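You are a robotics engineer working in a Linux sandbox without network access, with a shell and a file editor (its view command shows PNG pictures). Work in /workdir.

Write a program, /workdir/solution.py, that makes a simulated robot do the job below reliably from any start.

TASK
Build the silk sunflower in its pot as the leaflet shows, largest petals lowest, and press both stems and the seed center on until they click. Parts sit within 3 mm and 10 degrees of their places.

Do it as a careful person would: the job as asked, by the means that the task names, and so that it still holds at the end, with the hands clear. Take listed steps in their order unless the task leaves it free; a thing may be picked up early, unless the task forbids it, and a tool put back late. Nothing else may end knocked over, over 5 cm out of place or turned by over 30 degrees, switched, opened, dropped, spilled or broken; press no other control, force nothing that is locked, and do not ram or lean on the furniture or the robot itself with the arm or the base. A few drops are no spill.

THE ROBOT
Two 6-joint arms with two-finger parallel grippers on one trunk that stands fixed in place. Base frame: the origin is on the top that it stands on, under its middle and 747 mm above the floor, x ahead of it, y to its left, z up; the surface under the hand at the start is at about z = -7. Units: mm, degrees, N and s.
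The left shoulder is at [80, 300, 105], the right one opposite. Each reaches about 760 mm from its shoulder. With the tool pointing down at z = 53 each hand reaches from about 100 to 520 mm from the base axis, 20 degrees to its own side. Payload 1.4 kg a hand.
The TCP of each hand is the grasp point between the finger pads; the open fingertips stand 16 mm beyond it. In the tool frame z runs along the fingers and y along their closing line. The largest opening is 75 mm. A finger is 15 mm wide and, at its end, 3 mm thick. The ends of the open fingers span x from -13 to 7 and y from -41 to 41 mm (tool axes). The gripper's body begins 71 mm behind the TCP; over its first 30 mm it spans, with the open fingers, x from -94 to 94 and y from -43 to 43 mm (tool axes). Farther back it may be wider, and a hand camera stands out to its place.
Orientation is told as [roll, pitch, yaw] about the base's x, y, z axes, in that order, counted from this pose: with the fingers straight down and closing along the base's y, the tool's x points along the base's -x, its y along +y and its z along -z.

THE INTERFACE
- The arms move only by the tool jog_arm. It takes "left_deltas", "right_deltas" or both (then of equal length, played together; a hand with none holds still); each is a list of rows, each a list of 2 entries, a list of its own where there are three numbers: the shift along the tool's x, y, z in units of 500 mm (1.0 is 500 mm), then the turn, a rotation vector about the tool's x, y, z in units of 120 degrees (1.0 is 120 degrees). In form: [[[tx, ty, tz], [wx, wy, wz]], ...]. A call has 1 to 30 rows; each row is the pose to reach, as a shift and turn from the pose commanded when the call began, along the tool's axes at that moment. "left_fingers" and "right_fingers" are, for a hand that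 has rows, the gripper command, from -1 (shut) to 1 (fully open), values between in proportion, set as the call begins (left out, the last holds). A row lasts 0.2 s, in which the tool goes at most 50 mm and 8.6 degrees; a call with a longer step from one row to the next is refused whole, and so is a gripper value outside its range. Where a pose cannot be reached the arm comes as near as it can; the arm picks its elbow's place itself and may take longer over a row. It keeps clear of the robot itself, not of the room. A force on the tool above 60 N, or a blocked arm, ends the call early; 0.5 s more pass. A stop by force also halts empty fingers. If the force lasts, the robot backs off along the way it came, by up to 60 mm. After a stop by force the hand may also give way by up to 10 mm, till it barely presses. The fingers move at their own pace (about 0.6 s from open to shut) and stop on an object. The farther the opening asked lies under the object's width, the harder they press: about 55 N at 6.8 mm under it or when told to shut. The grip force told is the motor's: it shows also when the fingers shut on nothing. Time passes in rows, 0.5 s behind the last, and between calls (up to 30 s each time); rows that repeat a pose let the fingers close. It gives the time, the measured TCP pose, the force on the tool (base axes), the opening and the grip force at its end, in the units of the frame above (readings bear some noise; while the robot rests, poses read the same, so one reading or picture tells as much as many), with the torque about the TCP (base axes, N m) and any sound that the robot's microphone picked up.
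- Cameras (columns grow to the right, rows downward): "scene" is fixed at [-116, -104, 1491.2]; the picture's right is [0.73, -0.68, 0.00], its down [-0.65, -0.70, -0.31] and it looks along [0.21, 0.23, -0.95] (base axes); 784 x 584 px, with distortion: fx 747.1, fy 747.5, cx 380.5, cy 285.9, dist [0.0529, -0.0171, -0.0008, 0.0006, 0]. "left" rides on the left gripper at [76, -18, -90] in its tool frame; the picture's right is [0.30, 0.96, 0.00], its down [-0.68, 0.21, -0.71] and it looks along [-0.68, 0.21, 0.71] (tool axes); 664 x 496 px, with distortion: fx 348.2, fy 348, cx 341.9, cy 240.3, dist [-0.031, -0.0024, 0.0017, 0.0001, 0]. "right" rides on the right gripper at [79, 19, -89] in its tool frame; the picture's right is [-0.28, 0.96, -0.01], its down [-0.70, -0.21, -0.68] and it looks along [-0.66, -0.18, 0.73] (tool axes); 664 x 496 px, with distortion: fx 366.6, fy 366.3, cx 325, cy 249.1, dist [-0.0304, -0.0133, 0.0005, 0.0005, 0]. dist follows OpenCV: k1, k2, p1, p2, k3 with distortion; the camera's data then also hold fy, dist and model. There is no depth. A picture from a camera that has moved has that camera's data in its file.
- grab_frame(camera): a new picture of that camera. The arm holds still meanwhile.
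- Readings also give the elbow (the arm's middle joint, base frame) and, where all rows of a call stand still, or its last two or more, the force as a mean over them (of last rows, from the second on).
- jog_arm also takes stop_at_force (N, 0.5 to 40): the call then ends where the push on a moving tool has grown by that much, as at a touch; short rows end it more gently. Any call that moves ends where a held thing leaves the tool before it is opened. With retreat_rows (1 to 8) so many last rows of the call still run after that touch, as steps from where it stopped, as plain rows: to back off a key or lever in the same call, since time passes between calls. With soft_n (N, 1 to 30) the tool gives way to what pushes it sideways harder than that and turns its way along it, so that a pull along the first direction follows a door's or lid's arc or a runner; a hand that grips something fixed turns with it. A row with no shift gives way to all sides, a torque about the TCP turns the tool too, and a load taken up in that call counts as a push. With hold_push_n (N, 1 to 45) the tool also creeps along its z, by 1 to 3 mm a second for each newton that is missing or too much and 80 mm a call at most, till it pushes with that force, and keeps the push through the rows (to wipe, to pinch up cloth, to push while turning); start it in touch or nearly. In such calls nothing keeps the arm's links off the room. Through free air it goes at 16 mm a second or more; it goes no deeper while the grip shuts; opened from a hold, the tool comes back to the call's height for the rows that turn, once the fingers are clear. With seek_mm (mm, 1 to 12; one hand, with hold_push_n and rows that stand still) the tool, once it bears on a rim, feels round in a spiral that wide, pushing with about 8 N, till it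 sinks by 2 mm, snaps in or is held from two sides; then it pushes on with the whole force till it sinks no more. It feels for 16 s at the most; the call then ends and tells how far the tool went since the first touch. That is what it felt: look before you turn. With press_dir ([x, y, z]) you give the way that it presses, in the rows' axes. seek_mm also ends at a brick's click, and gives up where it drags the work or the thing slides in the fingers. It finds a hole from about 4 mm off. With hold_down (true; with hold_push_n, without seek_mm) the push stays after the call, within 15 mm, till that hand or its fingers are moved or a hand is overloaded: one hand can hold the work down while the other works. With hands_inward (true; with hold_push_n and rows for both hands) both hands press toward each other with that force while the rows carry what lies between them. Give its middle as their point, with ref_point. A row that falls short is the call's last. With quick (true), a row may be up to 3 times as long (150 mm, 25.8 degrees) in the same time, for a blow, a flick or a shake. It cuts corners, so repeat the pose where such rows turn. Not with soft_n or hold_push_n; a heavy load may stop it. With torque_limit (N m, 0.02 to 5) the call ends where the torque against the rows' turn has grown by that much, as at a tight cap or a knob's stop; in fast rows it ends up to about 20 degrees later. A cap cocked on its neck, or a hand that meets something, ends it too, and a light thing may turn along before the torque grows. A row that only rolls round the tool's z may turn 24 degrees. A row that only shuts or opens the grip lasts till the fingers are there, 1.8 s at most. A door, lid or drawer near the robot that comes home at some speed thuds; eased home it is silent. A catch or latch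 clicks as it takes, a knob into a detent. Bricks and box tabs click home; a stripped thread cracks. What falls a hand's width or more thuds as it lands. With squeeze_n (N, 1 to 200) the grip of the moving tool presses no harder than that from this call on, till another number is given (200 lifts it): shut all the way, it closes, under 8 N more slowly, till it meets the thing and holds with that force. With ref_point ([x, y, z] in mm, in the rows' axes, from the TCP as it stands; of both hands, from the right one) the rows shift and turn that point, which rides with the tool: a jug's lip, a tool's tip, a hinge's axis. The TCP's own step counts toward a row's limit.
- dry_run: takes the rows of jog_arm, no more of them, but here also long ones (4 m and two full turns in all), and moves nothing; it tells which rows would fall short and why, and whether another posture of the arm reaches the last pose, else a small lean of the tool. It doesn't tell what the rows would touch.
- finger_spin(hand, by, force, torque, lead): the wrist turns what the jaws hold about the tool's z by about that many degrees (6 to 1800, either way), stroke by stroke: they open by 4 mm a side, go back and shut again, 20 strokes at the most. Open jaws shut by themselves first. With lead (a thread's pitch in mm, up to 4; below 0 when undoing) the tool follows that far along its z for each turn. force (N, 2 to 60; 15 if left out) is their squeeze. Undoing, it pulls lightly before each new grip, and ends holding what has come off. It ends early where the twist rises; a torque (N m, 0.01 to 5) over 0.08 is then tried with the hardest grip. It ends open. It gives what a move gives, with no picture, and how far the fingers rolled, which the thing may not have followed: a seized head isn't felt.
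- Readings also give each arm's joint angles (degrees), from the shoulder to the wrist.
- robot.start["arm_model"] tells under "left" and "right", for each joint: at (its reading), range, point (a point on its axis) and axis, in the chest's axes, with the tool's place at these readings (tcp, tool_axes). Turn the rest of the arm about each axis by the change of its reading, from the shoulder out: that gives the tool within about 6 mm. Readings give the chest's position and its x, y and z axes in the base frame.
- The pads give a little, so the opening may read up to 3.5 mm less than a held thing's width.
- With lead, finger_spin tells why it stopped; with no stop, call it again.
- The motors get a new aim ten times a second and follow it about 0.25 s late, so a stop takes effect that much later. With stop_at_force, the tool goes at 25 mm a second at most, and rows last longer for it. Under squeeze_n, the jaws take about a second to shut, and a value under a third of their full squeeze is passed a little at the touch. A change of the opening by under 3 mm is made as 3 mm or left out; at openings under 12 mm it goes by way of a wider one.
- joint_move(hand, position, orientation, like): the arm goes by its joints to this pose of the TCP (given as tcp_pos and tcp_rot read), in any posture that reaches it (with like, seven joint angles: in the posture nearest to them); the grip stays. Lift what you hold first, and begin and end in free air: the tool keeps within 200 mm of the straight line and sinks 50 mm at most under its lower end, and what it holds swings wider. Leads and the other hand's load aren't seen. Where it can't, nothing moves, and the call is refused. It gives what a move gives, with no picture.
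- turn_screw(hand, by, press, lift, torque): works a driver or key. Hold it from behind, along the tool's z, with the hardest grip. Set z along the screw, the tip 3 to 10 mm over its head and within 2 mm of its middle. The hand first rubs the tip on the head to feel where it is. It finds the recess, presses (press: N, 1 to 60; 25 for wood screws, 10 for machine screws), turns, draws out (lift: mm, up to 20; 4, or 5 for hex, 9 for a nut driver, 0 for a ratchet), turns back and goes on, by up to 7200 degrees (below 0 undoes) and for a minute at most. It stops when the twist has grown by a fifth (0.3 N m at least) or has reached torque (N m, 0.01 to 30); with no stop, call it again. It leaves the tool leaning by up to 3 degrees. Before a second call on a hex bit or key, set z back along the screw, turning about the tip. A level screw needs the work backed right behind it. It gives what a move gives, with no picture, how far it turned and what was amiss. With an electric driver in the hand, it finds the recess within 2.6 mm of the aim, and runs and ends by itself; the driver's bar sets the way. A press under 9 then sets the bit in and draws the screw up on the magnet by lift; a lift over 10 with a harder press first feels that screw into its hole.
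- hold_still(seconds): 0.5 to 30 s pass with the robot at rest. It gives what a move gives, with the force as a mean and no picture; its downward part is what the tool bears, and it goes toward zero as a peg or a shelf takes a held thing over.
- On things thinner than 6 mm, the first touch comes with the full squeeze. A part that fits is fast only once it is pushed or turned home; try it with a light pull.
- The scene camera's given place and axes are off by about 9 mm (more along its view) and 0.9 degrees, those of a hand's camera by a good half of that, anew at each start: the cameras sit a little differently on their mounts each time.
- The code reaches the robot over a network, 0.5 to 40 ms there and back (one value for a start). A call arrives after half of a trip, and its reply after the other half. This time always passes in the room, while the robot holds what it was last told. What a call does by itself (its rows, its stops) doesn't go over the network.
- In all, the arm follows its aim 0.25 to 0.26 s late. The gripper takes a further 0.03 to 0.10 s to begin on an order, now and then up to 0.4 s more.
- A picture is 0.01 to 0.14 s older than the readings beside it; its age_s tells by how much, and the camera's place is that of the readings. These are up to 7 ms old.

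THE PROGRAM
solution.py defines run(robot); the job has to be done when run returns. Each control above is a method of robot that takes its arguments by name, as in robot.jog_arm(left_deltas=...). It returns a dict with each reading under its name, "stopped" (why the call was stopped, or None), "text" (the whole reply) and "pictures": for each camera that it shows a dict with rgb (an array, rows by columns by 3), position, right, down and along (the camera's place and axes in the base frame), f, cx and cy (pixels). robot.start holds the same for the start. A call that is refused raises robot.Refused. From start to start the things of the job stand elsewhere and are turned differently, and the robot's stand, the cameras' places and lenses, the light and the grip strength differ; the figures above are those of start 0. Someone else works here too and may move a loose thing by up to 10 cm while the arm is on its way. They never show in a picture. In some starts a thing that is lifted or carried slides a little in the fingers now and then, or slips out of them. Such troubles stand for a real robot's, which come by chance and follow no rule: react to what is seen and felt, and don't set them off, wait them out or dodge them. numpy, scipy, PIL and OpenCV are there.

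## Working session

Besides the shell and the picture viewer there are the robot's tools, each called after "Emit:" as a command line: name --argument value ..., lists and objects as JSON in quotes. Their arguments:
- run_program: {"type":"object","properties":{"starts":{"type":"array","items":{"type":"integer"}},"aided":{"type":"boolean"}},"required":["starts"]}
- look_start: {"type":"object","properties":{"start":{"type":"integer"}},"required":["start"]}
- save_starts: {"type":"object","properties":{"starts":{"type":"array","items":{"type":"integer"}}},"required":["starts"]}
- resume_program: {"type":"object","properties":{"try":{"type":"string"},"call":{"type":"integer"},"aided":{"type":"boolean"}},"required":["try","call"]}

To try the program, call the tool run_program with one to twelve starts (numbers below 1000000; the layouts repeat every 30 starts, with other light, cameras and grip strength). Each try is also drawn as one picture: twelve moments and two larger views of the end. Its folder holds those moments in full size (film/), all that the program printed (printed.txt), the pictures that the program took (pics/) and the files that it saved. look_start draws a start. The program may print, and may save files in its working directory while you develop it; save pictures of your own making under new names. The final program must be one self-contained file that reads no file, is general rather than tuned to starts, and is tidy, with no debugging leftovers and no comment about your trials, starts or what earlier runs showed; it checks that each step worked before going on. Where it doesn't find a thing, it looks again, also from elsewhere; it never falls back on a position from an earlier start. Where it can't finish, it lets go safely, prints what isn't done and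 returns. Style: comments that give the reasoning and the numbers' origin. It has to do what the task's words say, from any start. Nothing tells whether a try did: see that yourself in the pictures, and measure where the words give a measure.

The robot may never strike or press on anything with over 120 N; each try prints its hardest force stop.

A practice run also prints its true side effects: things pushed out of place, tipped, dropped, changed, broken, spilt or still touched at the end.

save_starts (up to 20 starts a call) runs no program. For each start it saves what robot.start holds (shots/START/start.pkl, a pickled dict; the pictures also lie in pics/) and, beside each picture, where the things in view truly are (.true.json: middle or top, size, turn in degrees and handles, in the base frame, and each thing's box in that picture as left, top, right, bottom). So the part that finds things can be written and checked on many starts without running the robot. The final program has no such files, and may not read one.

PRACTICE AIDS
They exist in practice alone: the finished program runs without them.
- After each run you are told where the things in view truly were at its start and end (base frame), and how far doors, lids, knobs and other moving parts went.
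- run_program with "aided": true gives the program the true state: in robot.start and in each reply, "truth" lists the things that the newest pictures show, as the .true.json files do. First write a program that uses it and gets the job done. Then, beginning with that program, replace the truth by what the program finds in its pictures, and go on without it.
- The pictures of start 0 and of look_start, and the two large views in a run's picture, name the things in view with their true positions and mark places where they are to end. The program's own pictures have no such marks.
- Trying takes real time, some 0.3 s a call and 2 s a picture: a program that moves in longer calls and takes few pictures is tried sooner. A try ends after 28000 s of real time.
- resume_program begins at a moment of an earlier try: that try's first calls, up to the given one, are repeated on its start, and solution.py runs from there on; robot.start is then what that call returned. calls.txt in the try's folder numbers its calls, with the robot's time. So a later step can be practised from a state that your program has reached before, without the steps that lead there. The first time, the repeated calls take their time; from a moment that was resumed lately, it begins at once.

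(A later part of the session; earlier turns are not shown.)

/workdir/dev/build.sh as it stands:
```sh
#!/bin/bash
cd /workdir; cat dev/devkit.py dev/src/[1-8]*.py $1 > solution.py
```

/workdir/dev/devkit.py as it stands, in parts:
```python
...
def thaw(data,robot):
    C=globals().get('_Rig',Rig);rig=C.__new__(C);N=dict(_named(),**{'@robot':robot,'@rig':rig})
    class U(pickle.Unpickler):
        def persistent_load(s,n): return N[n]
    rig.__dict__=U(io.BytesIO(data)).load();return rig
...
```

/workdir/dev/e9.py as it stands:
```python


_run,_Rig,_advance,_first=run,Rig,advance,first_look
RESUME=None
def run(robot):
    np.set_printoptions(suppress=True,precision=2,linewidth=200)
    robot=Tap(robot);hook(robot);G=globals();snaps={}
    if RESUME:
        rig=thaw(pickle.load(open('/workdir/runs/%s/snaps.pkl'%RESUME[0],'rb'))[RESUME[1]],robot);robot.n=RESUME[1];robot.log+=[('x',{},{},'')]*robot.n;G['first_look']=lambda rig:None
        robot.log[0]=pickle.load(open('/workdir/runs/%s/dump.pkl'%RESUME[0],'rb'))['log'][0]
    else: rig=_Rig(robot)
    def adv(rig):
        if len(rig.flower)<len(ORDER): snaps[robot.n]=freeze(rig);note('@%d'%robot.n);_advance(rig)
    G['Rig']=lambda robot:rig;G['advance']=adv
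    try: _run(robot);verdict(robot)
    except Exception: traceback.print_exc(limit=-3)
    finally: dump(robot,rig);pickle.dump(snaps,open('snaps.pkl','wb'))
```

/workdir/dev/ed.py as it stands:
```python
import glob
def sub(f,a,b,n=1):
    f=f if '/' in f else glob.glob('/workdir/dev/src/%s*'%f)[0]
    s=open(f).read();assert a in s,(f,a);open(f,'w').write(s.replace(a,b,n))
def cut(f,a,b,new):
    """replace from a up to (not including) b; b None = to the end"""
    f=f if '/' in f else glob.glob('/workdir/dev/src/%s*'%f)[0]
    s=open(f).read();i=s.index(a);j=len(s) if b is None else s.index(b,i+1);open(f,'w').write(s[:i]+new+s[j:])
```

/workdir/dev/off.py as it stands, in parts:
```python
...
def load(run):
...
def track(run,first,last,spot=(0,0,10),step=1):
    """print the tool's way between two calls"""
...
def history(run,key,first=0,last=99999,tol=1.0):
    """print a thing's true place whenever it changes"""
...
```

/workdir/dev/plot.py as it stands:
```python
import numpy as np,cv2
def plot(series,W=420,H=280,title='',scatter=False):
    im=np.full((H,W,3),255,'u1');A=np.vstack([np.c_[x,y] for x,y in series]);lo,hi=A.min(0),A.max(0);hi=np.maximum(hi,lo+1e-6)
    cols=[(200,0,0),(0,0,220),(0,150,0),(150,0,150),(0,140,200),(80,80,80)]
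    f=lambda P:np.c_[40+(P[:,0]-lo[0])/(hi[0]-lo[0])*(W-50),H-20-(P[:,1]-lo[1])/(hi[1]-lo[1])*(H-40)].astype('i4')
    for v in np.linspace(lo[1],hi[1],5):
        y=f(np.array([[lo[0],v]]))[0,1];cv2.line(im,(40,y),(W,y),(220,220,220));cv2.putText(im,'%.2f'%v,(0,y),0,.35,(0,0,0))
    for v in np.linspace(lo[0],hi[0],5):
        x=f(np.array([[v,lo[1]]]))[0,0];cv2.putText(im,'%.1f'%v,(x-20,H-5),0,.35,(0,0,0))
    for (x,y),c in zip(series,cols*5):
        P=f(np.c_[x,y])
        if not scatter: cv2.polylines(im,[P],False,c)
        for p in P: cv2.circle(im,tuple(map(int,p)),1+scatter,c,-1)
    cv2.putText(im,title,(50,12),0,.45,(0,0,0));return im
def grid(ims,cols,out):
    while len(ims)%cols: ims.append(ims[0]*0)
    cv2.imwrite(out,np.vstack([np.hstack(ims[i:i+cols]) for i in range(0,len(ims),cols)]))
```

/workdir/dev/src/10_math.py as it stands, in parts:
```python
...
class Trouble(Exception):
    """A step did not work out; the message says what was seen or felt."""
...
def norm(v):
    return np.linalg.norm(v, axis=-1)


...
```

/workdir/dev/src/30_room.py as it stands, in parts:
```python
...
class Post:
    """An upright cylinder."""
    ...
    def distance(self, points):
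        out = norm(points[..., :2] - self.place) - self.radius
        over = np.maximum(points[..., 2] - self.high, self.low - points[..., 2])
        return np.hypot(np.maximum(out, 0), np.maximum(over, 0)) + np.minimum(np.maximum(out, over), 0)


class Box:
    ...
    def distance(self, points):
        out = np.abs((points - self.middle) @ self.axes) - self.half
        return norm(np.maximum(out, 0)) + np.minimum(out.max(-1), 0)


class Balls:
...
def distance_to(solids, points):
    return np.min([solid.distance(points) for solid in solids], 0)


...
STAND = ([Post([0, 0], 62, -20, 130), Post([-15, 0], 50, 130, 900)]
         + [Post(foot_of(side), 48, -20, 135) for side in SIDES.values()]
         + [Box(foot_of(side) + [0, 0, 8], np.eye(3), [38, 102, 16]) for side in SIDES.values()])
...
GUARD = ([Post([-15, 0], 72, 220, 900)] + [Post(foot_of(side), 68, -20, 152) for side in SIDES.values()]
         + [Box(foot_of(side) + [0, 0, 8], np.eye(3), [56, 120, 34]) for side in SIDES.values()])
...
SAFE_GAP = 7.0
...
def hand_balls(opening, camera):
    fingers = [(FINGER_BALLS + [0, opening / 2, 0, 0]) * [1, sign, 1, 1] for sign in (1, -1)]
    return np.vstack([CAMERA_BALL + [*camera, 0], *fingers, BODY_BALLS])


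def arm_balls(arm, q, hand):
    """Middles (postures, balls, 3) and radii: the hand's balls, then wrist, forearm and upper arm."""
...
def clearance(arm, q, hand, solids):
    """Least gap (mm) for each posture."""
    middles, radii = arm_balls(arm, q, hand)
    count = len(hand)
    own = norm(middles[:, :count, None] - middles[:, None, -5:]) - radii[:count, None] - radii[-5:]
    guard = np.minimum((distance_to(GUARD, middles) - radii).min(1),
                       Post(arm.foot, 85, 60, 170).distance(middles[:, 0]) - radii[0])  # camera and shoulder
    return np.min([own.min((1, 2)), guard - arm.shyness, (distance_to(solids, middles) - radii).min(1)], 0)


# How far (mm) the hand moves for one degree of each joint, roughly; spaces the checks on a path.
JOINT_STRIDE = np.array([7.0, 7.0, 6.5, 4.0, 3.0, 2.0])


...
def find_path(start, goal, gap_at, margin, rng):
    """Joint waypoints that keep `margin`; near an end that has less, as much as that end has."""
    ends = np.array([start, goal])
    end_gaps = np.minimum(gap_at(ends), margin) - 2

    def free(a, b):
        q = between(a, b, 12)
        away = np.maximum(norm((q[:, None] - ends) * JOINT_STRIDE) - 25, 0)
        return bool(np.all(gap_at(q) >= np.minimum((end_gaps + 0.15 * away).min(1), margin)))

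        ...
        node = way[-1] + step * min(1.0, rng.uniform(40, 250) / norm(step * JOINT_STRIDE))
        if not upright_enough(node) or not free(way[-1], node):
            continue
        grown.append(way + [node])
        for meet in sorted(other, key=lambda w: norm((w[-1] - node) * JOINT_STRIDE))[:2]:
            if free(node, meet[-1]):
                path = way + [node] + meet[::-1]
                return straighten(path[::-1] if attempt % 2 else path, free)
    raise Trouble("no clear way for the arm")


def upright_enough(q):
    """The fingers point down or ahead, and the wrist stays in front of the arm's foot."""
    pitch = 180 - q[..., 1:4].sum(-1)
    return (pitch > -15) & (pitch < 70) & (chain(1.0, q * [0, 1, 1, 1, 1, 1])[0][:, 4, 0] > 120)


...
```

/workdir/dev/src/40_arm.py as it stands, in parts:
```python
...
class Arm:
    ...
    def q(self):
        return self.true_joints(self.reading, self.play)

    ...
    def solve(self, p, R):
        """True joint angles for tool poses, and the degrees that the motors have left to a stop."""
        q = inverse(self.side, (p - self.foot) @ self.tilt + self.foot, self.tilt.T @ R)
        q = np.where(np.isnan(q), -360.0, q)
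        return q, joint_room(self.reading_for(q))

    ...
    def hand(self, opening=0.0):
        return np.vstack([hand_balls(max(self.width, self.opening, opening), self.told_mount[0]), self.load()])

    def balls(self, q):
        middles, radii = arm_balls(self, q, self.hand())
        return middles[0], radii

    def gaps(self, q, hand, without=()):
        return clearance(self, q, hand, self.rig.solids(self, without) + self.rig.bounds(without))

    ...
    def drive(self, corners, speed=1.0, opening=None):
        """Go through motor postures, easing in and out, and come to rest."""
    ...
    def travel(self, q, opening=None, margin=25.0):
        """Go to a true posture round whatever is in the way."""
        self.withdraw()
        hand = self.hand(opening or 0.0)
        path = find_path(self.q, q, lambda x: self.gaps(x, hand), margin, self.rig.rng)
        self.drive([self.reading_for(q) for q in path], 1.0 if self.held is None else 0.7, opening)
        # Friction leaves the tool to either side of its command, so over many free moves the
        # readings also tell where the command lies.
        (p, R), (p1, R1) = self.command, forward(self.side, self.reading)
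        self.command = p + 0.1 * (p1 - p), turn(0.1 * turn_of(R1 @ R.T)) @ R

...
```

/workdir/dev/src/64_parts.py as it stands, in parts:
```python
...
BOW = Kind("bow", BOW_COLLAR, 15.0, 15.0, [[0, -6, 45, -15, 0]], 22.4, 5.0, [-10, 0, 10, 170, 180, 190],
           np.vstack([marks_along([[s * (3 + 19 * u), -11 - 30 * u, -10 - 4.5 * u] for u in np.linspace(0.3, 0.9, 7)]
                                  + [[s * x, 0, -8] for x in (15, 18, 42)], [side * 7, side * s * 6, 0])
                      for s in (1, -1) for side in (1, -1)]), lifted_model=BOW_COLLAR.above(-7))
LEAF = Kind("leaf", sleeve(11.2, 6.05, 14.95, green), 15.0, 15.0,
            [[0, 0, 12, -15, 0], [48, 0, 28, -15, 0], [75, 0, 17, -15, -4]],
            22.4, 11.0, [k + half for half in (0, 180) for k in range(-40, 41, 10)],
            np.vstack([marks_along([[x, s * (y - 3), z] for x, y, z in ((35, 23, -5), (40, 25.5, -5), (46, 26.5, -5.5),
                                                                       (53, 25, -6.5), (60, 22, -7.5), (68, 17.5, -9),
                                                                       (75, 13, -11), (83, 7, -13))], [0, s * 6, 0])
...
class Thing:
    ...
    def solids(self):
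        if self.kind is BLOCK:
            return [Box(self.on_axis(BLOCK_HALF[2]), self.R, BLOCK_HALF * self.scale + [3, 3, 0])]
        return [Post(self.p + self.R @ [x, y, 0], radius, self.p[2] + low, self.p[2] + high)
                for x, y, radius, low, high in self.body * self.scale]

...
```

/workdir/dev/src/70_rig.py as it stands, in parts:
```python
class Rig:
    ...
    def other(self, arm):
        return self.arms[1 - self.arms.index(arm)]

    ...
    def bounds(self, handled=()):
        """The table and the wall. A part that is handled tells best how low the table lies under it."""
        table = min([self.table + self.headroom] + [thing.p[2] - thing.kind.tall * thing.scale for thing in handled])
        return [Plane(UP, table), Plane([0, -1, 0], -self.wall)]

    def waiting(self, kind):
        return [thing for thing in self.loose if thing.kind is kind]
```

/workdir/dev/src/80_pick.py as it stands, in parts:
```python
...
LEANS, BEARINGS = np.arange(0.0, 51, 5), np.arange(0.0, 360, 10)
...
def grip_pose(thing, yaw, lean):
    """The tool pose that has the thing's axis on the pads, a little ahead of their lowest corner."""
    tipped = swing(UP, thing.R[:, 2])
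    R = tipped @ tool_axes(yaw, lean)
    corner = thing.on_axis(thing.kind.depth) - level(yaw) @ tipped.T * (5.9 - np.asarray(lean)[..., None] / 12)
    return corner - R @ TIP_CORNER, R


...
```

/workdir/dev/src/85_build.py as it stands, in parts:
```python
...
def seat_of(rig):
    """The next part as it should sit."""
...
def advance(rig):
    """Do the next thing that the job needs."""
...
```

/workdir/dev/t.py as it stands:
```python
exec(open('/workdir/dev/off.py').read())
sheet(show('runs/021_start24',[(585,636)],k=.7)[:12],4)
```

```bash
cd /workdir && export OMP_NUM_THREADS=1 OPENBLAS_NUM_THREADS=1; (python3 dev/feas.py $(seq 0 14) > /tmp/f1.txt 2>&1 &) ; python3 dev/feas.py $(seq 15 29) > /tmp/f2.txt 2>&1; sleep 20; cat /tmp/f1.txt /tmp/f2.txt | cut -c1-135
```

```text
 0 [311. 184.] 220 l7.9/15 l6.9/20 l6.7/20 r6.0/35 l7.2/25 l7.3/25 l6.8/30 l6.9/30 l7.3/25 r5.9/45 [] 24s
 1 [143. -56.] 300 r8.0/15 l7.9/15 r7.5/15 r7.9/15 r7.3/25 l6.9/30 r6.6/35 l6.6/35 l6.9/30 r5.7/45 [] 24s
 2 [228.  43.] 160 l8.0/15 l5.6/40 r5.4/40 l7.2/20 l7.3/25 l6.9/30 l6.6/35 l5.8/30 l6.8/30 r5.3/45 [] 22s
 3 [ 201. -193.] 340 r7.5/15 r3.9/15 r6.2/20 r7.4/15 r6.5/30 r6.4/35 r6.2/40 l5.9/45 l5.6/40    X    ['seed center'] 20s
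 4 [179.  -5.] 320 r8.0/15 r5.8/35 r6.7/20 l5.3/45 l7.3/25 l6.9/30 l6.3/35 l6.6/35 l6.9/30 r6.9/30 [] 21s
 5 [288. 319.] 340 l7.7/15 l3.7/50 l7.7/15 l6.8/15 l6.9/30 l6.9/30 l6.6/35 l6.0/35 l5.9/45 l4.8/30 [] 21s
 6 [168. 143.] 280 r7.6/20 r7.0/25 l4.1/15 l4.6/10 r6.1/35 l6.6/35 l4.3/40 l6.2/40 l3.1/40 r6.0/35 [] 21s
 7 [295. 157.] 260 l8.0/15 r0.2/40 r6.7/30 l7.5/15 r5.7/40 l7.3/25 l7.0/30 l6.5/30 l6.6/35 l7.0/25 [] 23s
 8 [150. -92.] 200 r7.9/15 r7.1/20 l7.2/20 r6.9/15 l6.9/30 l6.2/40 r6.1/40 l6.1/35 r6.2/40 r3.4/45 [] 20s
 9 [299. 207.] 220 l8.0/15 l6.5/25 r6.2/40 l6.0/25 l7.3/25 l6.9/30 l6.6/35 l6.2/35 l6.9/30 l6.6/30 [] 21s
10 [316.  76.] 340 l7.9/15 r4.4/45 l7.6/15 r6.0/25 r6.9/30 l7.3/25 l6.5/30 l6.9/30 l7.3/25 r6.2/35 [] 25s
11 [298. -79.] 340 r8.0/15 r4.0/15 l7.1/20 r7.1/15 r7.3/25 l6.9/30 r6.8/30 l6.6/35 r7.2/25 r7.3/25 [] 25s
12 [175.  70.] 140 r8.0/15 r0.3/30 l7.2/15 r7.3/20 l7.3/25 l6.9/30 l6.5/35 l6.6/35 l6.9/30 r6.7/30 [] 21s
13 [321.  51.] 340 l8.0/15    X    l7.8/15 r5.8/35 l7.1/25 l6.9/30 r6.6/35 l6.7/30 l6.9/30 r6.5/35 [] 20s
14 [264. 260.] 320 l7.7/15 l6.2/30 l7.1/20 l8.0/15 l6.9/30 l6.6/35 l6.3/40 l4.9/35 l6.6/35 l3.2/35 [] 17s
15 [153.  45.] 240 l8.0/15 r7.2/15 r5.3/45 l5.5/40 l7.0/25 l6.9/30 l6.1/35 l6.3/35 l7.0/30 r6.9/30 [] 22s
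16 [270. 147.] 300 l7.9/15 r6.0/35 r6.5/30 l6.7/25 l7.2/25 l6.9/30 l5.6/35 l0.8/30 l6.9/30 l6.7/30 [] 23s
17 [324. 226.] 340 l7.9/15 l5.8/35 l7.9/15 l6.5/25 l7.3/25 l6.1/25 l6.8/30 l6.9/30 l7.0/25 l7.3/25 [] 23s
18 [274. 163.] 260 l8.0/15 r4.1/35 r6.9/30 r6.1/30 l7.1/25 l6.9/30 l6.3/35 l6.6/35 l6.9/30 l5.9/35 [] 22s
19 [226. -13.] 300 r8.0/15 r6.9/20 r5.9/30 l3.9/45 l7.3/25 l6.9/30 l6.9/30 l6.9/30 l7.3/25 r7.3/25 [] 24s
20 [184. 193.] 120 l7.1/20 r6.1/35 r6.2/30 r5.4/45 r6.2/40 l5.0/35 l3.1/40 l4.0/40 l6.2/40 r6.0/40 [] 18s
21 [273.  26.] 320 r8.0/15    X    r6.6/25 r6.6/25 r7.3/25 l6.7/25 l6.9/30 l6.9/30 l7.1/25 l7.3/25 [] 23s
22 [319. 160.] 100 l8.0/15 r5.5/40 l6.9/30 r5.8/35 l7.1/25 l6.9/30 l5.6/40 l6.4/35 l6.9/30 l6.9/30 [] 22s
23 [302. 201.] 280 l8.0/15 r5.9/40 l5.1/10 l7.4/20 l7.3/25 l6.9/30 l6.2/35 l6.5/30 l6.9/30 l6.7/30 [] 23s
24 [ 263. -206.]  80 r7.9/15 r7.0/20 r7.5/15 r7.2/15 r6.6/30 r6.6/30 r6.2/40 r2.2/50 r1.0/25 r4.0/45 [] 19s
25 [322. 280.] 340 l7.9/15 l6.4/25 l7.5/15 l7.5/15 l7.3/25 l6.9/30 l6.6/35 l6.6/35 l6.6/35 l6.9/30 [] 23s
26 [ 118. -110.] 280 r7.6/15    X    r7.2/20 r7.1/15 r6.9/30 r6.4/35 l6.4/35 l6.4/35 l5.9/40 r2.6/45 [] 19s
27 [147. -41.] 120 r8.0/15 r7.5/15 l7.9/15 r7.2/15 r7.3/25 l6.9/30 r6.6/35 l6.6/30 l6.9/30    X    ['seed center'] 21s
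28 [293. 108.]  60 l8.0/15 r7.2/25 l3.5/35 r7.0/25 l7.0/25 l6.9/30 l6.6/35 l6.6/35 l7.0/30 l7.0/30 [] 20s
29 [334. 105.] 100 l7.9/15 r6.4/30 l5.1/15 l5.4/15 r5.4/40 l6.9/30 l6.6/35 l5.9/30 l6.9/30 l6.9/30 [] 19s
```

```bash
cd /workdir && dev/build.sh dev/e9.py && python3 -c "import ast;ast.parse(open('solution.py').read())" && tar czf bak/src_$(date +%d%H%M).tgz dev
```

```text
(no output)
```

Emit:
run_program --starts '[3,24,5,7,8,13,20,26]' --aided true

```text
start 3: the program ran to its end; ended at 593 s after 387 calls; force stops 0; side effects: none; picture: runs/028_start3/film.png
truly, at the start (base frame, mm): weighted cream planter middle [201.0, -193.0, 26.0], turned -14.0 degrees; red bow collar middle [415.0, -194.0, 1.0], turned 114.0 degrees; silk leaf middle [401.0, -2.0, 1.0], turned -120.0 degrees; silk leaf middle [171.0, -494.0, 1.0], turned 30.0 degrees; green calyx middle [266.0, -63.0, -3.0], turned -80.0 degrees; large petal ring middle [288.0, 146.0, -2.0], turned -63.0 degrees; middle petal ring middle [473.0, 438.0, -1.0], turned 175.0 degrees; small petal ring middle [158.0, 452.0, -2.0], turned -148.0 degrees; long lower stem middle [382.0, -102.0, 46.0], turned 100.0 degrees; thick upper stem middle [447.0, -104.0, 43.0], turned 40.0 degrees; brown seed center middle [308.0, -209.0, 3.0], turned 56.0 degrees; stem block middle [415.0, -103.0, 10.0], turned -92.0 degrees; leaflet middle [616.0, -186.0, 129.0], turned -85.0 degrees
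truly, at the end (base frame, mm): weighted cream planter middle [201.0, -195.0, 26.0], turned -14.0 degrees; red bow collar middle [186.0, -191.0, 72.0], turned -103.0 degrees; silk leaf middle [197.0, -234.0, 85.0], turned -96.0 degrees; silk leaf middle [171.0, -494.0, 1.0], turned 30.0 degrees; green calyx middle [266.0, -63.0, -3.0], turned -80.0 degrees; large petal ring middle [288.0, 146.0, -2.0], turned -63.0 degrees; middle petal ring middle [473.0, 438.0, -1.0], turned 175.0 degrees; small petal ring middle [158.0, 452.0, -2.0], turned -148.0 degrees; long lower stem middle [201.0, -195.0, 78.0], turned 71.0 degrees; thick upper stem middle [447.0, -105.0, 43.0], turned 41.0 degrees; brown seed center middle [191.0, -22.0, 3.0], turned 92.0 degrees; stem block middle [415.0, -104.0, 10.0], turned -91.0 degrees; leaflet middle [616.0, -186.0, 129.0], turned -85.0 degrees
Setting the seed center down elsewhere, for a better grip.
The bow has slid in the fingers.
Trouble: no clear way for the arm 386
Trouble: no clear way for the arm 386
Giving up: the leaf cannot be put on.
Not done: the leaf is not on; the upper stem is not on; the calyx is not on; the large petal ring is not on; the middle petal ring is not on; the small petal ring is not 
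TRUE BOW 47/16/0 LEA 60/39/5/7 LEA -26/301/0/133 CAL -30/147/0 LAR -29/352/0 MID -28/689/0 SMA -29/648/0 LOW 53/0/0 UPP 17/262/0 SEE -23/173/0 cpu 161

start 24: the program ran to its end; ended at 402 s after 161 calls; force stops 0; side effects: sf lower is still touched; picture: runs/028_start24/film.png
truly, at the start (base frame, mm): weighted cream planter middle [263.0, -206.0, 26.0], turned 26.0 degrees; red bow collar middle [187.0, -576.0, 0.0], turned -45.0 degrees; silk leaf middle [283.0, -429.0, 0.0], turned -25.0 degrees; silk leaf middle [434.0, -478.0, 0.0], turned -98.0 degrees; green calyx middle [492.0, -87.0, -4.0], turned 72.0 degrees; large petal ring middle [325.0, 8.0, -3.0], turned -100.0 degrees; middle petal ring middle [573.0, 84.0, -2.0], turned -95.0 degrees; small petal ring middle [64.0, -132.0, -3.0], turned 38.0 degrees; long lower stem middle [306.0, -308.0, 47.0], turned 26.0 degrees; thick upper stem middle [375.0, -308.0, 45.0], turned 127.0 degrees; brown seed center middle [366.0, -658.0, 2.0], turned -9.0 degrees; stem block middle [340.0, -308.0, 10.0], turned -90.0 degrees
truly, at the end (base frame, mm): weighted cream planter middle [199.0, -212.0, 26.0], turned 26.0 degrees; red bow collar middle [187.0, -576.0, 0.0], turned -45.0 degrees; silk leaf middle [283.0, -429.0, 0.0], turned -25.0 degrees; silk leaf middle [434.0, -478.0, 0.0], turned -98.0 degrees; green calyx middle [492.0, -87.0, -4.0], turned 72.0 degrees; large petal ring middle [325.0, 8.0, -3.0], turned -100.0 degrees; middle petal ring middle [573.0, 84.0, -2.0], turned -95.0 degrees; small petal ring middle [64.0, -132.0, -3.0], turned 38.0 degrees; long lower stem middle [152.0, -496.0, 303.0], turned -34.0 degrees; thick upper stem middle [375.0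, -308.0, 45.0], turned 127.0 degrees; brown seed center middle [366.0, -658.0, 2.0], turned -9.0 degrees; stem block middle [340.0, -307.0, 10.0], turned -91.0 degrees
Trouble: the pot is not where it was 82
Trouble: the lower stem is not where it was 100
Trouble: no clear way for the arm 145
Trouble: no clear way for the arm 146
Giving up: the lower stem cannot be put on.
Not done: the lower stem is not on; the bow is not on; the leaf is not on; the leaf is not on; the upper stem is not on; the calyx is not on; the large petal ring is not 
TRUE BOW -25/364/0 LEA -25/233/0/20 LEA -25/355/0/-53 CAL -29/319/0 LAR -28/254/0 MID -27/477/0 SMA -28/157/0 LOW 266/288/27 UPP 18/200/0 SEE -23/476/0 cpu 140

start 5: the program ran to its end; ended at 422 s after 225 calls; force stops 0; side effects: none; picture: runs/028_start5/film.png
truly, at the start (base frame, mm): weighted cream planter middle [288.0, 319.0, 33.0], turned 45.0 degrees; red bow collar middle [404.0, -155.0, 7.0], turned 24.0 degrees; silk leaf middle [195.0, -50.0, 7.0], turned -129.0 degrees; silk leaf middle [393.0, 82.0, 7.0], turned -100.0 degrees; green calyx middle [188.0, 632.0, 4.0], turned 146.0 degrees; large petal ring middle [331.0, 496.0, 5.0], turned -84.0 degrees; middle petal ring middle [22.0, 511.0, 6.0], turned 144.0 degrees; small petal ring middle [627.0, 597.0, 5.0], turned -30.0 degrees; long lower stem middle [219.0, 153.0, 53.0], turned -71.0 degrees; thick upper stem middle [284.0, 169.0, 50.0], turned -117.0 degrees; brown seed center middle [320.0, -62.0, 10.0], turned -67.0 degrees; stem block middle [252.0, 161.0, 17.0], turned -77.0 degrees; leaflet middle [562.0, 110.0, 126.0], turned -92.0 degrees
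truly, at the end (base frame, mm): weighted cream planter middle [289.0, 319.0, 33.0], turned 45.0 degrees; red bow collar middle [404.0, -155.0, 7.0], turned 24.0 degrees; silk leaf middle [195.0, -50.0, 7.0], turned -129.0 degrees; silk leaf middle [393.0, 82.0, 7.0], turned -100.0 degrees; green calyx middle [188.0, 632.0, 4.0], turned 146.0 degrees; large petal ring middle [331.0, 496.0, 5.0], turned -84.0 degrees; middle petal ring middle [22.0, 511.0, 6.0], turned 144.0 degrees; small petal ring middle [627.0, 597.0, 5.0], turned -30.0 degrees; long lower stem middle [289.0, 319.0, 85.0], turned -39.0 degrees; thick upper stem middle [283.0, 169.0, 50.0], turned -117.0 degrees; brown seed center middle [320.0, -62.0, 10.0], turned -67.0 degrees; leaflet middle [562.0, 110.0, 126.0], turned -92.0 degrees; stem block middle [251.0, 162.0, 17.0], turned -77.0 degrees
Trouble: the bow is not where it was 223
Trouble: no clear way for the arm 224
Trouble: no clear way for the arm 224
Giving up: the bow cannot be put on.
Not done: the bow is not on; the leaf is not on; the leaf is not on; the upper stem is not on; the calyx is not on; the large petal ring is not on; the middle petal ring 
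TRUE BOW -26/488/0 LEA -26/381/0/-153 LEA -26/259/0/-124 CAL -29/329/0 LAR -28/182/0 MID -27/329/0 SMA -28/438/0 LOW 53/0/0 UPP 17/150/0 SEE -23/382/0 cpu 217

start 7: the program ran to its end; ended at 1415 s after 1075 calls; force stops 0; side effects: none; picture: runs/028_start7/film.png
truly, at the start (base frame, mm): weighted cream planter middle [295.0, 157.0, 25.0], turned 7.0 degrees; red bow collar middle [311.0, -42.0, 0.0], turned -26.0 degrees; silk leaf middle [387.0, -287.0, 0.0], turned -113.0 degrees; silk leaf middle [206.0, -142.0, 0.0], turned 119.0 degrees; green calyx middle [525.0, 299.0, -3.0], turned -134.0 degrees; large petal ring middle [352.0, 378.0, -2.0], turned -104.0 degrees; middle petal ring middle [98.0, 501.0, -1.0], turned -117.0 degrees; small petal ring middle [656.0, 259.0, -2.0], turned 141.0 degrees; long lower stem middle [290.0, 45.0, 45.0], turned -19.0 degrees; thick upper stem middle [349.0, 72.0, 42.0], turned 158.0 degrees; brown seed center middle [124.0, 113.0, 3.0], turned -154.0 degrees; stem block middle [320.0, 59.0, 10.0], turned -66.0 degrees; leaflet middle [619.0, -39.0, 119.0], turned -99.0 degrees
truly, at the end (base frame, mm): weighted cream planter middle [302.0, 151.0, 25.0], turned 7.0 degrees; red bow collar middle [298.0, 137.0, 71.0], turned -20.0 degrees; silk leaf middle [265.0, 163.0, 98.0], turned 163.0 degrees; large petal ring middle [303.0, 151.0, 143.0], turned -153.0 degrees; middle petal ring middle [302.0, 150.0, 157.0], turned 98.0 degrees; small petal ring middle [302.0, 151.0, 176.0], turned 112.0 degrees; brown seed center middle [302.0, 151.0, 192.0], turned -145.0 degrees
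The bow is turned by 37 degrees.
The bow is turned by 39 degrees.
Trouble: the leaf does not go on 458
The sunflower is built; all three clicks were heard.
TRUE BOW 47/15/0 LEA 63/39/0/13 LEA 75/39/4/-177 CAL 125/1/0 LAR 122/1/0 MID 136/1/1 SMA 156/0/0 LOW 54/0/0 SEE 172/0/0 cpu 110

start 8: the program ran to its end; ended at 1769 s after 1280 calls; force stops 0; side effects: none; picture: runs/028_start8/film.png
truly, at the start (base frame, mm): weighted cream planter middle [150.0, -92.0, 33.0], turned -107.0 degrees; red bow collar middle [317.0, -547.0, 6.0], turned 81.0 degrees; silk leaf middle [174.0, -259.0, 6.0], turned -89.0 degrees; silk leaf middle [319.0, -248.0, 6.0], turned -103.0 degrees; green calyx middle [526.0, -29.0, 2.0], turned 75.0 degrees; large petal ring middle [185.0, 103.0, 3.0], turned -92.0 degrees; middle petal ring middle [173.0, 437.0, 4.0], turned 69.0 degrees; small petal ring middle [197.0, 280.0, 3.0], turned 69.0 degrees; long lower stem middle [300.0, -112.0, 53.0], turned 72.0 degrees; thick upper stem middle [365.0, -86.0, 51.0], turned -74.0 degrees; brown seed center middle [294.0, -435.0, 8.0], turned -55.0 degrees; leaflet middle [545.0, -329.0, 139.0], turned -83.0 degrees; stem block middle [332.0, -99.0, 16.0], turned -68.0 degrees
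truly, at the end (base frame, mm): weighted cream planter middle [157.0, -76.0, 33.0], turned -107.0 degrees; silk leaf middle [124.0, -102.0, 97.0], turned -142.0 degrees; silk leaf middle [196.0, -60.0, 111.0], turned 22.0 degrees; large petal ring middle [156.0, -73.0, 159.0], turned -77.0 degrees; middle petal ring middle [157.0, -76.0, 173.0], turned -95.0 degrees; small petal ring middle [156.0, -76.0, 193.0], turned 64.0 degrees; thick upper stem middle [157.0, -76.0, 170.0], turned -99.0 degrees; brown seed center middle [157.0, -76.0, 212.0], turned 67.0 degrees
Trouble: the leaf is not where it was 483
The leaf sits 3 mm too high.
Trouble: the lower stem is not where it was 615
The leaf sits 4 mm too high.
The leaf sits 4 mm too high.
The small petal ring has slid in the fingers.
Trouble: the small petal ring did not slide onto its peg 1111
Trouble: the small petal ring did not slide onto its peg 1152
The small petal ring has slid in the fingers.
The seed center has slid in the fingers.
Not done: the leaf sits 4 mm too high.
TRUE LEA 61/42/0/-142 LEA 74/42/4/22 LAR 120/3/0 MID 133/0/0 SMA 152/1/1 UPP 130/0/0 SEE 170/0/1 cpu 175

start 13: the program ran to its end; ended at 749 s after 323 calls; force stops 0; side effects: none; picture: runs/028_start13/film.png
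truly, at the start (base frame, mm): weighted cream planter middle [321.0, 51.0, 31.0], turned 13.0 degrees; red bow collar middle [366.0, -152.0, 6.0], turned 2.0 degrees; silk leaf middle [204.0, 3.0, 6.0], turned -60.0 degrees; silk leaf middle [108.0, -102.0, 6.0], turned -80.0 degrees; green calyx middle [488.0, 424.0, 2.0], turned -2.0 degrees; large petal ring middle [213.0, 255.0, 4.0], turned -62.0 degrees; middle petal ring middle [287.0, 542.0, 5.0], turned -148.0 degrees; small petal ring middle [440.0, 547.0, 3.0], turned 105.0 degrees; long lower stem middle [322.0, -55.0, 51.0], turned 149.0 degrees; thick upper stem middle [389.0, -58.0, 49.0], turned 179.0 degrees; brown seed center middle [311.0, -315.0, 8.0], turned 0.0 degrees; stem block middle [355.0, -57.0, 15.0], turned -93.0 degrees; leaflet middle [593.0, -60.0, 136.0], turned -92.0 degrees
truly, at the end (base frame, mm): weighted cream planter middle [405.0, 44.0, 31.0], turned 11.0 degrees; red bow collar middle [366.0, -152.0, 6.0], turned 2.0 degrees; silk leaf middle [204.0, 3.0, 6.0], turned -60.0 degrees; silk leaf middle [108.0, -102.0, 6.0], turned -80.0 degrees; green calyx middle [488.0, 424.0, 2.0], turned -2.0 degrees; large petal ring middle [213.0, 255.0, 4.0], turned -62.0 degrees; middle petal ring middle [287.0, 542.0, 5.0], turned -148.0 degrees; small petal ring middle [440.0, 547.0, 3.0], turned 105.0 degrees; long lower stem middle [312.0, -64.0, 70.0], turned 161.0 degrees; thick upper stem middle [388.0, -58.0, 49.0], turned 179.0 degrees; brown seed center middle [311.0, -315.0, 8.0], turned 0.0 degrees
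Trouble: the pot is not where it was 85
Trouble: the lower stem is not where it was 168
Trouble: the pot is not where it was 210
Trouble: a pose is out of the right arm's reach 240
Trouble: a pose is out of the right arm's reach 245
Giving up: the lower stem cannot be put on.
Not done: the lower stem is not on; the bow is not on; the leaf is not on; the leaf is not on; the upper stem is not on; the calyx is not on; the large petal ring is not 
TRUE BOW -25/200/0 LEA -25/205/0/-62 LEA -25/331/0/-82 CAL -29/389/0 LAR -27/285/0 MID -26/512/0 SMA -28/504/0 LOW 39/143/19 UPP 18/103/0 SEE -23/371/0 cpu 100

start 20: the program ran to its end; ended at 704 s after 452 calls; force stops 0; side effects: none; picture: runs/028_start20/film.png
truly, at the start (base frame, mm): weighted cream planter middle [184.0, 193.0, 27.0], turned -13.0 degrees; red bow collar middle [363.0, -260.0, 1.0], turned -18.0 degrees; silk leaf middle [128.0, -36.0, 1.0], turned -76.0 degrees; silk leaf middle [356.0, -47.0, 1.0], turned 135.0 degrees; green calyx middle [649.0, 456.0, -3.0], turned 94.0 degrees; large petal ring middle [222.0, 338.0, -2.0], turned -102.0 degrees; middle petal ring middle [481.0, 517.0, -1.0], turned -163.0 degrees; small petal ring middle [445.0, 268.0, -2.0], turned 44.0 degrees; long lower stem middle [308.0, 141.0, 47.0], turned -84.0 degrees; thick upper stem middle [363.0, 102.0, 44.0], turned 46.0 degrees; brown seed center middle [155.0, 66.0, 3.0], turned -59.0 degrees; stem block middle [336.0, 122.0, 10.0], turned -126.0 degrees; leaflet middle [569.0, -63.0, 130.0], turned -81.0 degrees
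truly, at the end (base frame, mm): weighted cream planter middle [185.0, 194.0, 27.0], turned -13.0 degrees; red bow collar middle [196.0, 206.0, 74.0], turned 137.0 degrees; silk leaf middle [128.0, -36.0, 1.0], turned -76.0 degrees; silk leaf middle [152.0, 217.0, 87.0], turned 144.0 degrees; green calyx middle [649.0, 456.0, -3.0], turned 94.0 degrees; large petal ring middle [222.0, 338.0, -2.0], turned -102.0 degrees; middle petal ring middle [481.0, 517.0, -1.0], turned -163.0 degrees; small petal ring middle [445.0, 268.0, -2.0], turned 44.0 degrees; long lower stem middle [185.0, 194.0, 80.0], turned -63.0 degrees; thick upper stem middle [364.0, 104.0, 44.0], turned 45.0 degrees; brown seed center middle [155.0, 66.0, 3.0], turned -59.0 degrees
The lower stem has slid in the fingers.
   [318] ['stopped in row 7 (left hand): the held thing left the tool; the commanded pose is now the measured one']
Trouble: the left arm fell short (stopped in row 7 (left hand): the held thing left the tool; the commanded pose is now the measured one) 318
The leaf has slipped out of the fingers.
The leaf is turned by 6 degrees.
The leaf is turned by 6 degrees.
Trouble: no way to take the leaf 450
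Trouble: no way to take the leaf 450
Giving up: the leaf cannot be put on.
Not done: the leaf is not on; the upper stem is not on; the calyx is not on; the large petal ring is not on; the middle petal ring is not on; the small petal ring is not 
TRUE BOW 46/16/0 LEA -25/237/0/147 LEA 59/40/6/7 CAL -29/533/0 LAR -28/149/0 MID -27/438/0 SMA -28/270/0 LOW 52/0/0 UPP 17/200/0 SEE -24/131/0 cpu 152

start 26: the program ran to its end; ended at 345 s after 194 calls; force stops 0; side effects: none; picture: runs/028_start26/film.png
truly, at the start (base frame, mm): weighted cream planter middle [118.0, -110.0, 29.0], turned 142.0 degrees; red bow collar middle [162.0, -391.0, 3.0], turned 172.0 degrees; silk leaf middle [257.0, -522.0, 3.0], turned 170.0 degrees; silk leaf middle [314.0, -281.0, 3.0], turned 106.0 degrees; green calyx middle [561.0, 19.0, 0.0], turned 47.0 degrees; large petal ring middle [343.0, 156.0, 1.0], turned -90.0 degrees; middle petal ring middle [522.0, 333.0, 2.0], turned -17.0 degrees; small petal ring middle [121.0, 20.0, 1.0], turned 6.0 degrees; long lower stem middle [236.0, -144.0, 49.0], turned 23.0 degrees; thick upper stem middle [302.0, -136.0, 46.0], turned 57.0 degrees; brown seed center middle [379.0, -406.0, 6.0], turned 23.0 degrees; leaflet middle [585.0, -279.0, 125.0], turned -77.0 degrees; stem block middle [269.0, -140.0, 13.0], turned -83.0 degrees
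truly, at the end (base frame, mm): weighted cream planter middle [118.0, -109.0, 29.0], turned 142.0 degrees; red bow collar middle [162.0, -391.0, 3.0], turned 172.0 degrees; silk leaf middle [257.0, -522.0, 3.0], turned 170.0 degrees; silk leaf middle [314.0, -281.0, 3.0], turned 106.0 degrees; green calyx middle [561.0, 19.0, 0.0], turned 47.0 degrees; large petal ring middle [343.0, 156.0, 1.0], turned -90.0 degrees; middle petal ring middle [522.0, 333.0, 2.0], turned -17.0 degrees; small petal ring middle [121.0, 20.0, 1.0], turned 6.0 degrees; long lower stem middle [118.0, -109.0, 82.0], turned 23.0 degrees; thick upper stem middle [302.0, -136.0, 46.0], turned 57.0 degrees; brown seed center middle [379.0, -406.0, 6.0], turned 23.0 degrees
Trouble: no way to take the bow 192
Trouble: no way to take the bow 192
Giving up: the bow cannot be put on.
Not done: the bow is not on; the leaf is not on; the leaf is not on; the upper stem is not on; the calyx is not on; the large petal ring is not on; the middle petal ring 
TRUE BOW -26/285/0 LEA -26/436/0/-2 LEA -26/261/0/-66 CAL -29/461/0 LAR -28/348/0 MID -27/599/0 SMA -28/129/0 LOW 53/0/0 UPP 17/186/0 SEE -23/395/0 cpu 117
```

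```bash
cd /workdir && cat >> dev/off.py <<'E'

class Stop(Exception): pass
class NoRobot:
    Refused=KeyError;n=0
    def __getattr__(s,n):
        def f(**kw): raise Stop(n)
        return f
def snap(run,call=None):
    S=pickle.load(open('runs/'+run+'/snaps.pkl','rb'));return thaw(S[max(k for k in S if call is None or k<=call)],NoRobot())
def why(arm,q,hand=None,without=()):
    """the nearest things to a posture"""
    rig=arm.rig;hand=arm.hand() if hand is None else hand;m,r=arm_balls(arm,q,hand);m=m[0];c=len(hand);o=rig.other(arm);om,orr=o.balls(o.q)
    N=[('stand%d'%i,s) for i,s in enumerate(STAND)]+[('guard%d'%i,s) for i,s in enumerate(GUARD)]+list(rig.fixed.items())+[('other',Balls(om,orr+12))]+[(t.kind.name,s) for t in rig.loose+rig.flower+rig.unchecked if t not in without for s in t.solids()]+list(zip(('table','wall'),rig.bounds(without)))
    L=[((s.distance(m)-r).min(),n,(s.distance(m)-r).argmin()) for n,s in N]+[((norm(m[:c,None]-m[None,-5:])-r[:c,None]-r[-5:]).min(),'own',0),(Post(arm.foot,85,60,170).distance(m[0])-r[0],'camshoulder',0)]
    return ' '.join('%s#%d:%.0f'%(n,b,g) for g,n,b in sorted(L)[:4])
note=lambda *a:None
E
cat > /tmp/a.py <<'E'
exec(open('/workdir/dev/off.py').read())
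fp=find_path
def find_path(start,goal,gap_at,margin,rng):
    a=rig.working;t=time.time();print(' ',a.name,'from',start.round(),why(a,start),'\n    to',goal.round(),why(a,goal),margin,upright_enough(start),upright_enough(goal),a.way_out)
    try: return fp(start,goal,gap_at,margin,rng)
    finally: print('   ',round(time.time()-t,1))
for run in ['028_start3','028_start24','028_start5']:
    rig=snap(run);print(run)
    try: advance(rig)
    except (Stop,Trouble) as e: print(repr(e))
E
python3 /tmp/a.py; for s in 3 24 5; do grep -m1 -B5 "no clear" runs/028_start$s/notes.txt | cut -c1-120; done
```

```text
028_start3
  left from [ 62.  51.  27.  85.  54. -60.] guard1#43:33 lower stem#11:41 stand2#43:59 leaf#1:61 
    to [-40. -26.  85.  78.  90.  -0.] guard1#43:39 wall#10:51 stand2#43:56 own#0:106 35 [ True] [ True] None
    4.3
Trouble('no clear way for the arm')
028_start24
  left from [ 73.  49.  42.  70. 100.  31.] pot#1:28 guard1#43:33 guard0#39:38 guard2#17:49 
    to [  0. -26.  85.  78.  90.   0.] guard1#43:39 stand2#43:56 wall#7:72 own#0:98 35 [ True] [ True] None
    4.9
Trouble('no clear way for the arm')
028_start5
  left from [ 64.  66.  26.  75. 138.  72.] guard1#43:40 table#0:43 stand2#43:63 seed center#5:63 
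    to [-60. -26.  85.  78.  90.  -0.] guard1#43:40 stand2#43:57 own#0:100 guard0#38:106 35 [ True] [ True] None
    6.4
Trouble('no clear way for the arm')
      fit#87 [386] shares [0.51 0.5 ] moved [-0.22  0.2  -0.44] turn [ 1.7  4.  -0. ] scale 0.983
      fit#88 [386] shares [0.27 0.51] moved [ 0.52 -0.13 -0.7 ] turn [ 0.4  4.  -0. ] scale 0.983
leaf: 1.6 mm high, 1 degrees askew, leans 4 386
The leaf is on.
@386
Trouble: no clear way for the arm 386
      fit#48 [139] shares [0.7] moved [-62.48  -6.41  -1.64] turn [-0.1  0.1  0. ] scale 1.000
      fit#49 [141] shares [0.68 0.73] moved [-0.04  0.83  0.75] turn [ 0.3  0.1 -0. ] scale 1.000
      fit#50 [143] shares [0.6] moved [1.42 0.58 0.22] turn [-0.6 -0.1 -0. ] scale 1.000
      fit#51 [145] shares [0.61 0.66] moved [-0.56  0.71  0.47] turn [-0.7 -0.8  0. ] scale 1.000
@145
Trouble: no clear way for the arm 145
      fit#53 [211] shares [0.93 0.9 ] moved [ 0.21 -0.14  0.17] turn [-0.  -0.1  0. ] scale 0.992
bow left score 2.6 lean 50 yaw 374
      fit#54 [213] shares [0.81] moved [-0.07 -0.16 -0.12] turn [ 0. -0.  0.] scale 0.992
Trouble: the bow is not where it was 223
@223
Trouble: no clear way for the arm 224
```

```bash
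cd /workdir && cat > /tmp/e.py <<'E'
from ed import *
cut('30','''    guard = np.minimum(''','''

# How far (mm) the hand''','''    guard = np.minimum((distance_to(GUARD, middles[:, :-5]) - radii[:-5]).min(1),
                       Post(arm.foot, 85, 60, 170).distance(middles[:, 0]) - radii[0])  # camera and shoulder
    guard = 2 * (guard - arm.shyness) - SAFE_GAP  # it is a margin itself, so half of any more will do
    return np.min([own.min((1, 2)), guard, (distance_to(solids, middles) - radii).min(1)], 0)
''')
cut('40','''        path = find_path(''','''        self.drive([self''','''        for gap in (margin, 16.0, 10.0):
            path = find_path(self.q, q, lambda x: self.gaps(x, hand), gap, self.rig.rng)
            if path:
                break
        else:
            raise Trouble("no clear way for the %s arm" % self.name)
''')
sub('30','''    raise Trouble("no clear way for the arm")''','''    return []''')
sub('30','''"""Joint waypoints that keep `margin`; near''','''"""Joint waypoints, if any, that keep `margin`; near''')
E
PYTHONPATH=dev python3 /tmp/e.py; cat > /tmp/a.py <<'E'
exec(open('/workdir/dev/off.py').read())
track('runs/028_start5',214,223)
history('runs/028_start24','planter');history('runs/028_start13','planter')
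E
python3 /tmp/a.py; sed -n '/^@/,/^@145/p' runs/028_start24/notes.txt | grep -v spot | cut -c1-100 | awk '!/scale (0.9[0-9]|1.0[0-9])[0-9]/ || NR>26' | head -36
```

```text
214 l [ 389. -141.   18.] lag [ 0.1 -1.  -0.5 -0.2  0.3 -0.1] F [ 1.7 -6.2  0.2] w 38.0
215 l [ 391.3 -148.3   39.6] lag [ 0.2  1.6 -2.1  1.4  0.4  0.1] F [-2.9  8.6 -1.3] w 38.0
216 l [ 388.6 -143.2   24.4] lag [ 0.2 -0.1 -0.8  0.   0.4  0.1] F [ 3.2 -7.3  0.2] w 38.0
217 l [ 389.1 -146.5   32.2] lag [ 0.2  1.3 -2.5  1.2  0.4  0.1] F [-1.7  4.1  0.2] w 38.0
218 l [ 389.2 -146.7   32.4] lag [ 0.1  0.9 -1.3  0.5  0.4  0.1] F [ 2.4 -3.1  0.1] w 38.0
219 l [ 389.2 -146.7   31.2] lag [ 0.1  0.5 -0.4 -0.   0.4  0.1] F [ 0.9 -4.9  1.1] w 38.0
220 l [ 389.2 -146.6   31.1] lag [ 0.1  0.1  0.6 -0.7  0.4  0.1] F [ 0.7 -1.   1. ] w 38.0
221 l [ 388.6 -145.2   25.7] lag [ 0.1 -0.3  0.4 -0.7  0.4  0.1] F [ 0.   0.2 -0.2] w 38.0
222 l [ 388.6 -145.2   25.8] lag [ 0.1  0.2 -0.9  0.1  0.4  0. ] F [ 1.2 -2.   0.8] w 38.0
223 l [ 389.1 -146.3   28.2] lag [ 0.1  0.8 -1.8  0.7  0.4 -0. ] F [-2.   5.1 -0.5] w 38.0
0 weighted cream [263.0, -206.0, 26.0] [104.0, 104.0, 69.0] 26.0 [-8.0, 61.0]
77 weighted cream [199.0, -212.0, 26.0] [104.0, 104.0, 69.0] 26.0 [-8.0, 61.0]
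0 weighted cream [321.0, 51.0, 31.0] [99.0, 99.0, 66.0] 13.0 [-2.0, 65.0]
80 weighted cream [393.0, 45.0, 31.0] [99.0, 99.0, 66.0] 11.0 [-2.0, 65.0]
81 weighted cream [395.0, 45.0, 31.0] [99.0, 99.0, 66.0] 11.0 [-2.0, 65.0]
82 weighted cream [405.0, 44.0, 31.0] [99.0, 99.0, 66.0] 11.0 [-2.0, 65.0]
@72
      fit#25 [82] shares [0.14] moved [ -3.36 -15.62  15.05] turn [-0. -0.  0.] scale 0.974
      fit#26 [82] shares [0.15] moved [ -3.61 -16.2   14.45] turn [-0.1  0.   0. ] scale 0.988
      fit#27 [82] shares [0.14] moved [ -3.21 -16.68  13.12] turn [-0.1 -0.   0. ] scale 1.000
      fit#28 [82] shares [0.14] moved [ -1.97 -12.45  16.54] turn [-0.1  0.  -0. ] scale 1.026
      fit#29 [82] shares [0.11] moved [ -2.38 -12.46  16.42] turn [ 0.   0.1 -0. ] scale 1.041
      fit#30 [82] shares [0.16] moved [ -6.59 -14.91  14.63] turn [-0.2 -0.1 -0. ] scale 1.049
      fit#31 [82] shares [0.15] moved [ -7.03 -15.35  14.21] turn [-0.1 -0.   0. ] scale 1.063
      fit#32 [82] shares [0.13] moved [ -5.81 -11.58  14.69] turn [-0.1  0.  -0. ] scale 1.084
Trouble: the pot is not where it was 82
@82
      fit#33 [98] shares [0.4] moved [ 0.82  3.11 -1.83] turn [0.2 0.1 0. ] scale 1.000
      fit#34 [100] shares [0.42] moved [ 0.7  -1.19 -1.73] turn [-0.3  0.2 -0. ] scale 1.000
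Trouble: the lower stem is not where it was 100
@100
      fit#35 [106] shares [0.43] moved [ 1.07  2.92 -2.05] turn [-2.  -0.5  0. ] scale 1.000
      fit#36 [106] shares [0.44] moved [-0.89  0.16  8.68] turn [0.2 0.3 0. ] scale 1.000
      fit#37 [106] shares [0.92] moved [-2.51 -0.2   4.32] turn [0.1 0.6 0. ] scale 1.000
      fit#38 [106] shares [0.93] moved [-1.36  2.37  3.98] turn [0.2 0.5 0. ] scale 1.000
      fit#39 [108] shares [0.42] moved [ 3.92  3.35 -3.01] turn [-1.6  1.3  0. ] scale 1.000
      fit#40 [108] shares [0.4] moved [ 3.55  1.08 -3.44] turn [-0.3 -0.4  0. ] scale 1.000
      fit#41 [108] shares [1.] moved [-0.46  4.04  3.83] turn [0.8 0.2 0. ] scale 1.000
      fit#42 [108] shares [0.99] moved [0.61 6.17 3.69] turn [ 0.8  0.6 -0. ] scale 1.000
      fit#43 [110] shares [0.99] moved [-2.03  2.44  3.24] turn [ 0.3  0.2 -0. ] scale 1.000
      fit#44 [112] shares [0.91 0.85] moved [ 2.5  -1.71 -0.74] turn [ 0.2  0.  -0. ] scale 1.000
lower stem right score 7.9 lean 15 yaw 0
      fit#45 [114] shares [0.92] moved [ 0.29 -0.15  0.14] turn [ 0.  0. -0.] scale 1.000
      fit#46 [136] shares [0.79] moved [-1.08  0.88 -1.71] turn [ 0.3 -0.  -0. ] scale 1.002
      fit#47 [136] shares [0.84] moved [ 0.77  0.32 -1.2 ] turn [0.8 1.5 0. ] scale 1.001
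@136
      fit#48 [139] shares [0.7] moved [-62.48  -6.41  -1.64] turn [-0.1  0.1  0. ] scale 1.000
      fit#49 [141] shares [0.68 0.73] moved [-0.04  0.83  0.75] turn [ 0.3  0.1 -0. ] scale 1.000
      fit#50 [143] shares [0.6] moved [1.42 0.58 0.22] turn [-0.6 -0.1 -0. ] scale 1.000
      fit#51 [145] shares [0.61 0.66] moved [-0.56  0.71  0.47] turn [-0.7 -0.8  0. ] scale 1.000
@145
@146
```

```bash
cd /workdir && cat > /tmp/a.py <<'E'
exec(open('/workdir/dev/off.py').read())
def tab(E,ok):
    for r in range(0,len(LEANS),2): print('   %3d '%LEANS[r]+'  |  '.join(''.join(('.' if o else ' ') if x<=0 else str(int(x)) if o else '+' for x,o in zip(e[r],ok)) for e in E))
for run,kind in [('028_start26',BOW),('028_start20',LEAF)]:
    rig=snap(run);t=rig.waiting(kind)[0];seat=seat_of(rig);print(run,t.p,t.facing,seat.facing)
    tab([f(a,x) for a in rig.arms for f,x in ((table_ease,t),(seat_ease,seat))],np.isin(BEARINGS,np.mod(kind.grips,360)))
    if kind is BOW:
        a=rig.arms[1]
        for lean in (-15,-10,-5,0,10):
            p,R=grip_pose(t,t.facing+170,lean);q,room=a.solve(p,R);print(lean,q.round(),room.round(),why(a,q,hand_balls(38,a.told_mount[0]),[t]))
E
python3 /tmp/a.py; grep "leaf \(left\|right\)" runs/028_start20/notes.txt
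```

```text
028_start26 [ 153.75 -408.75   12.33] 168.0 -80.00000000000003
     0 ..               ...               .  |  ..               ...               .  |  ..               ...++++++         .  |  ..               ...               .
    10 ..               ...               .  |  ..               ...               .  |  ..               ...+++++          .  |  ..       ++++++  .43 +             .
    20 ..               ...               .  |  ..               ...           ++  .  |  ..  ++++         ...+++            .  |  ..       ++++    ..7+++            .
    30 ..               ...               .  |  ..               ...          +++++.  |  ..    +++        ...               .  |  ..         ++    ..6++             .
    40 ..               ...               .  |  ..               ...         ++++++.  |  ..     ++        ...               .  |  ..          +    ..0++             .
    50 ..               ...               .  |  ..               ...         ++++++5  |  ..               ...               .  |  ..          +    ...+              .
-15 [-39.   2. 132.  60.  95. -16.] 28.0 camshoulder#0:-7 guard2#0:10 table#1:16 stand3#0:31
-10 [-40.  -3. 135.  58.  93. -17.] 30.0 camshoulder#0:-16 guard2#0:1 table#1:16 stand3#0:21
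-5 [-41.  -8. 138.  56.  92. -19.] 33.0 camshoulder#0:-25 guard2#0:-8 stand3#0:12 table#1:17
0 [-42. -14. 141.  54.  90. -20.] 34.0 camshoulder#0:-32 guard2#0:-15 stand3#0:5 table#1:18
10 [-46. -26. 147.  50.  86. -24.] 28.0 camshoulder#0:-42 guard2#0:-25 stand3#0:-5 guard4#15:18
028_start20 [106.25   3.75  10.8 ] -72.00000000000003 -45.01037719567038
     0 .....         .........         ....  |  .....         .........         ....  |  .....         .........         ....  |  .....         .........         ....
    10 .....         .........         ....  |  54433++       .........       ++2344  |  .....         .........         ....  |  .....         .........         ....
    20 .....         .........         ....  |  ...56++       .........       ++....  |  .....         .........         ....  |  .....         .........         ....
    30 .....         .........         ....  |  ....6++       .........        +....  |  .....         .........         ....  |  .....    +++++66.......         ....
    40 .....         .........   +     ....  |  ....5+        .........         ....  |  .....         .........         ....  |  .....      +++6555.....         ....
    50 .....         .........         ....  |  ....4         .........         ....  |  .....         .........         ....  |  .....      +++55544....         ....
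leaf left score 6.8 lean 25 yaw 344
leaf left score 6.8 lean 25 yaw 337
```

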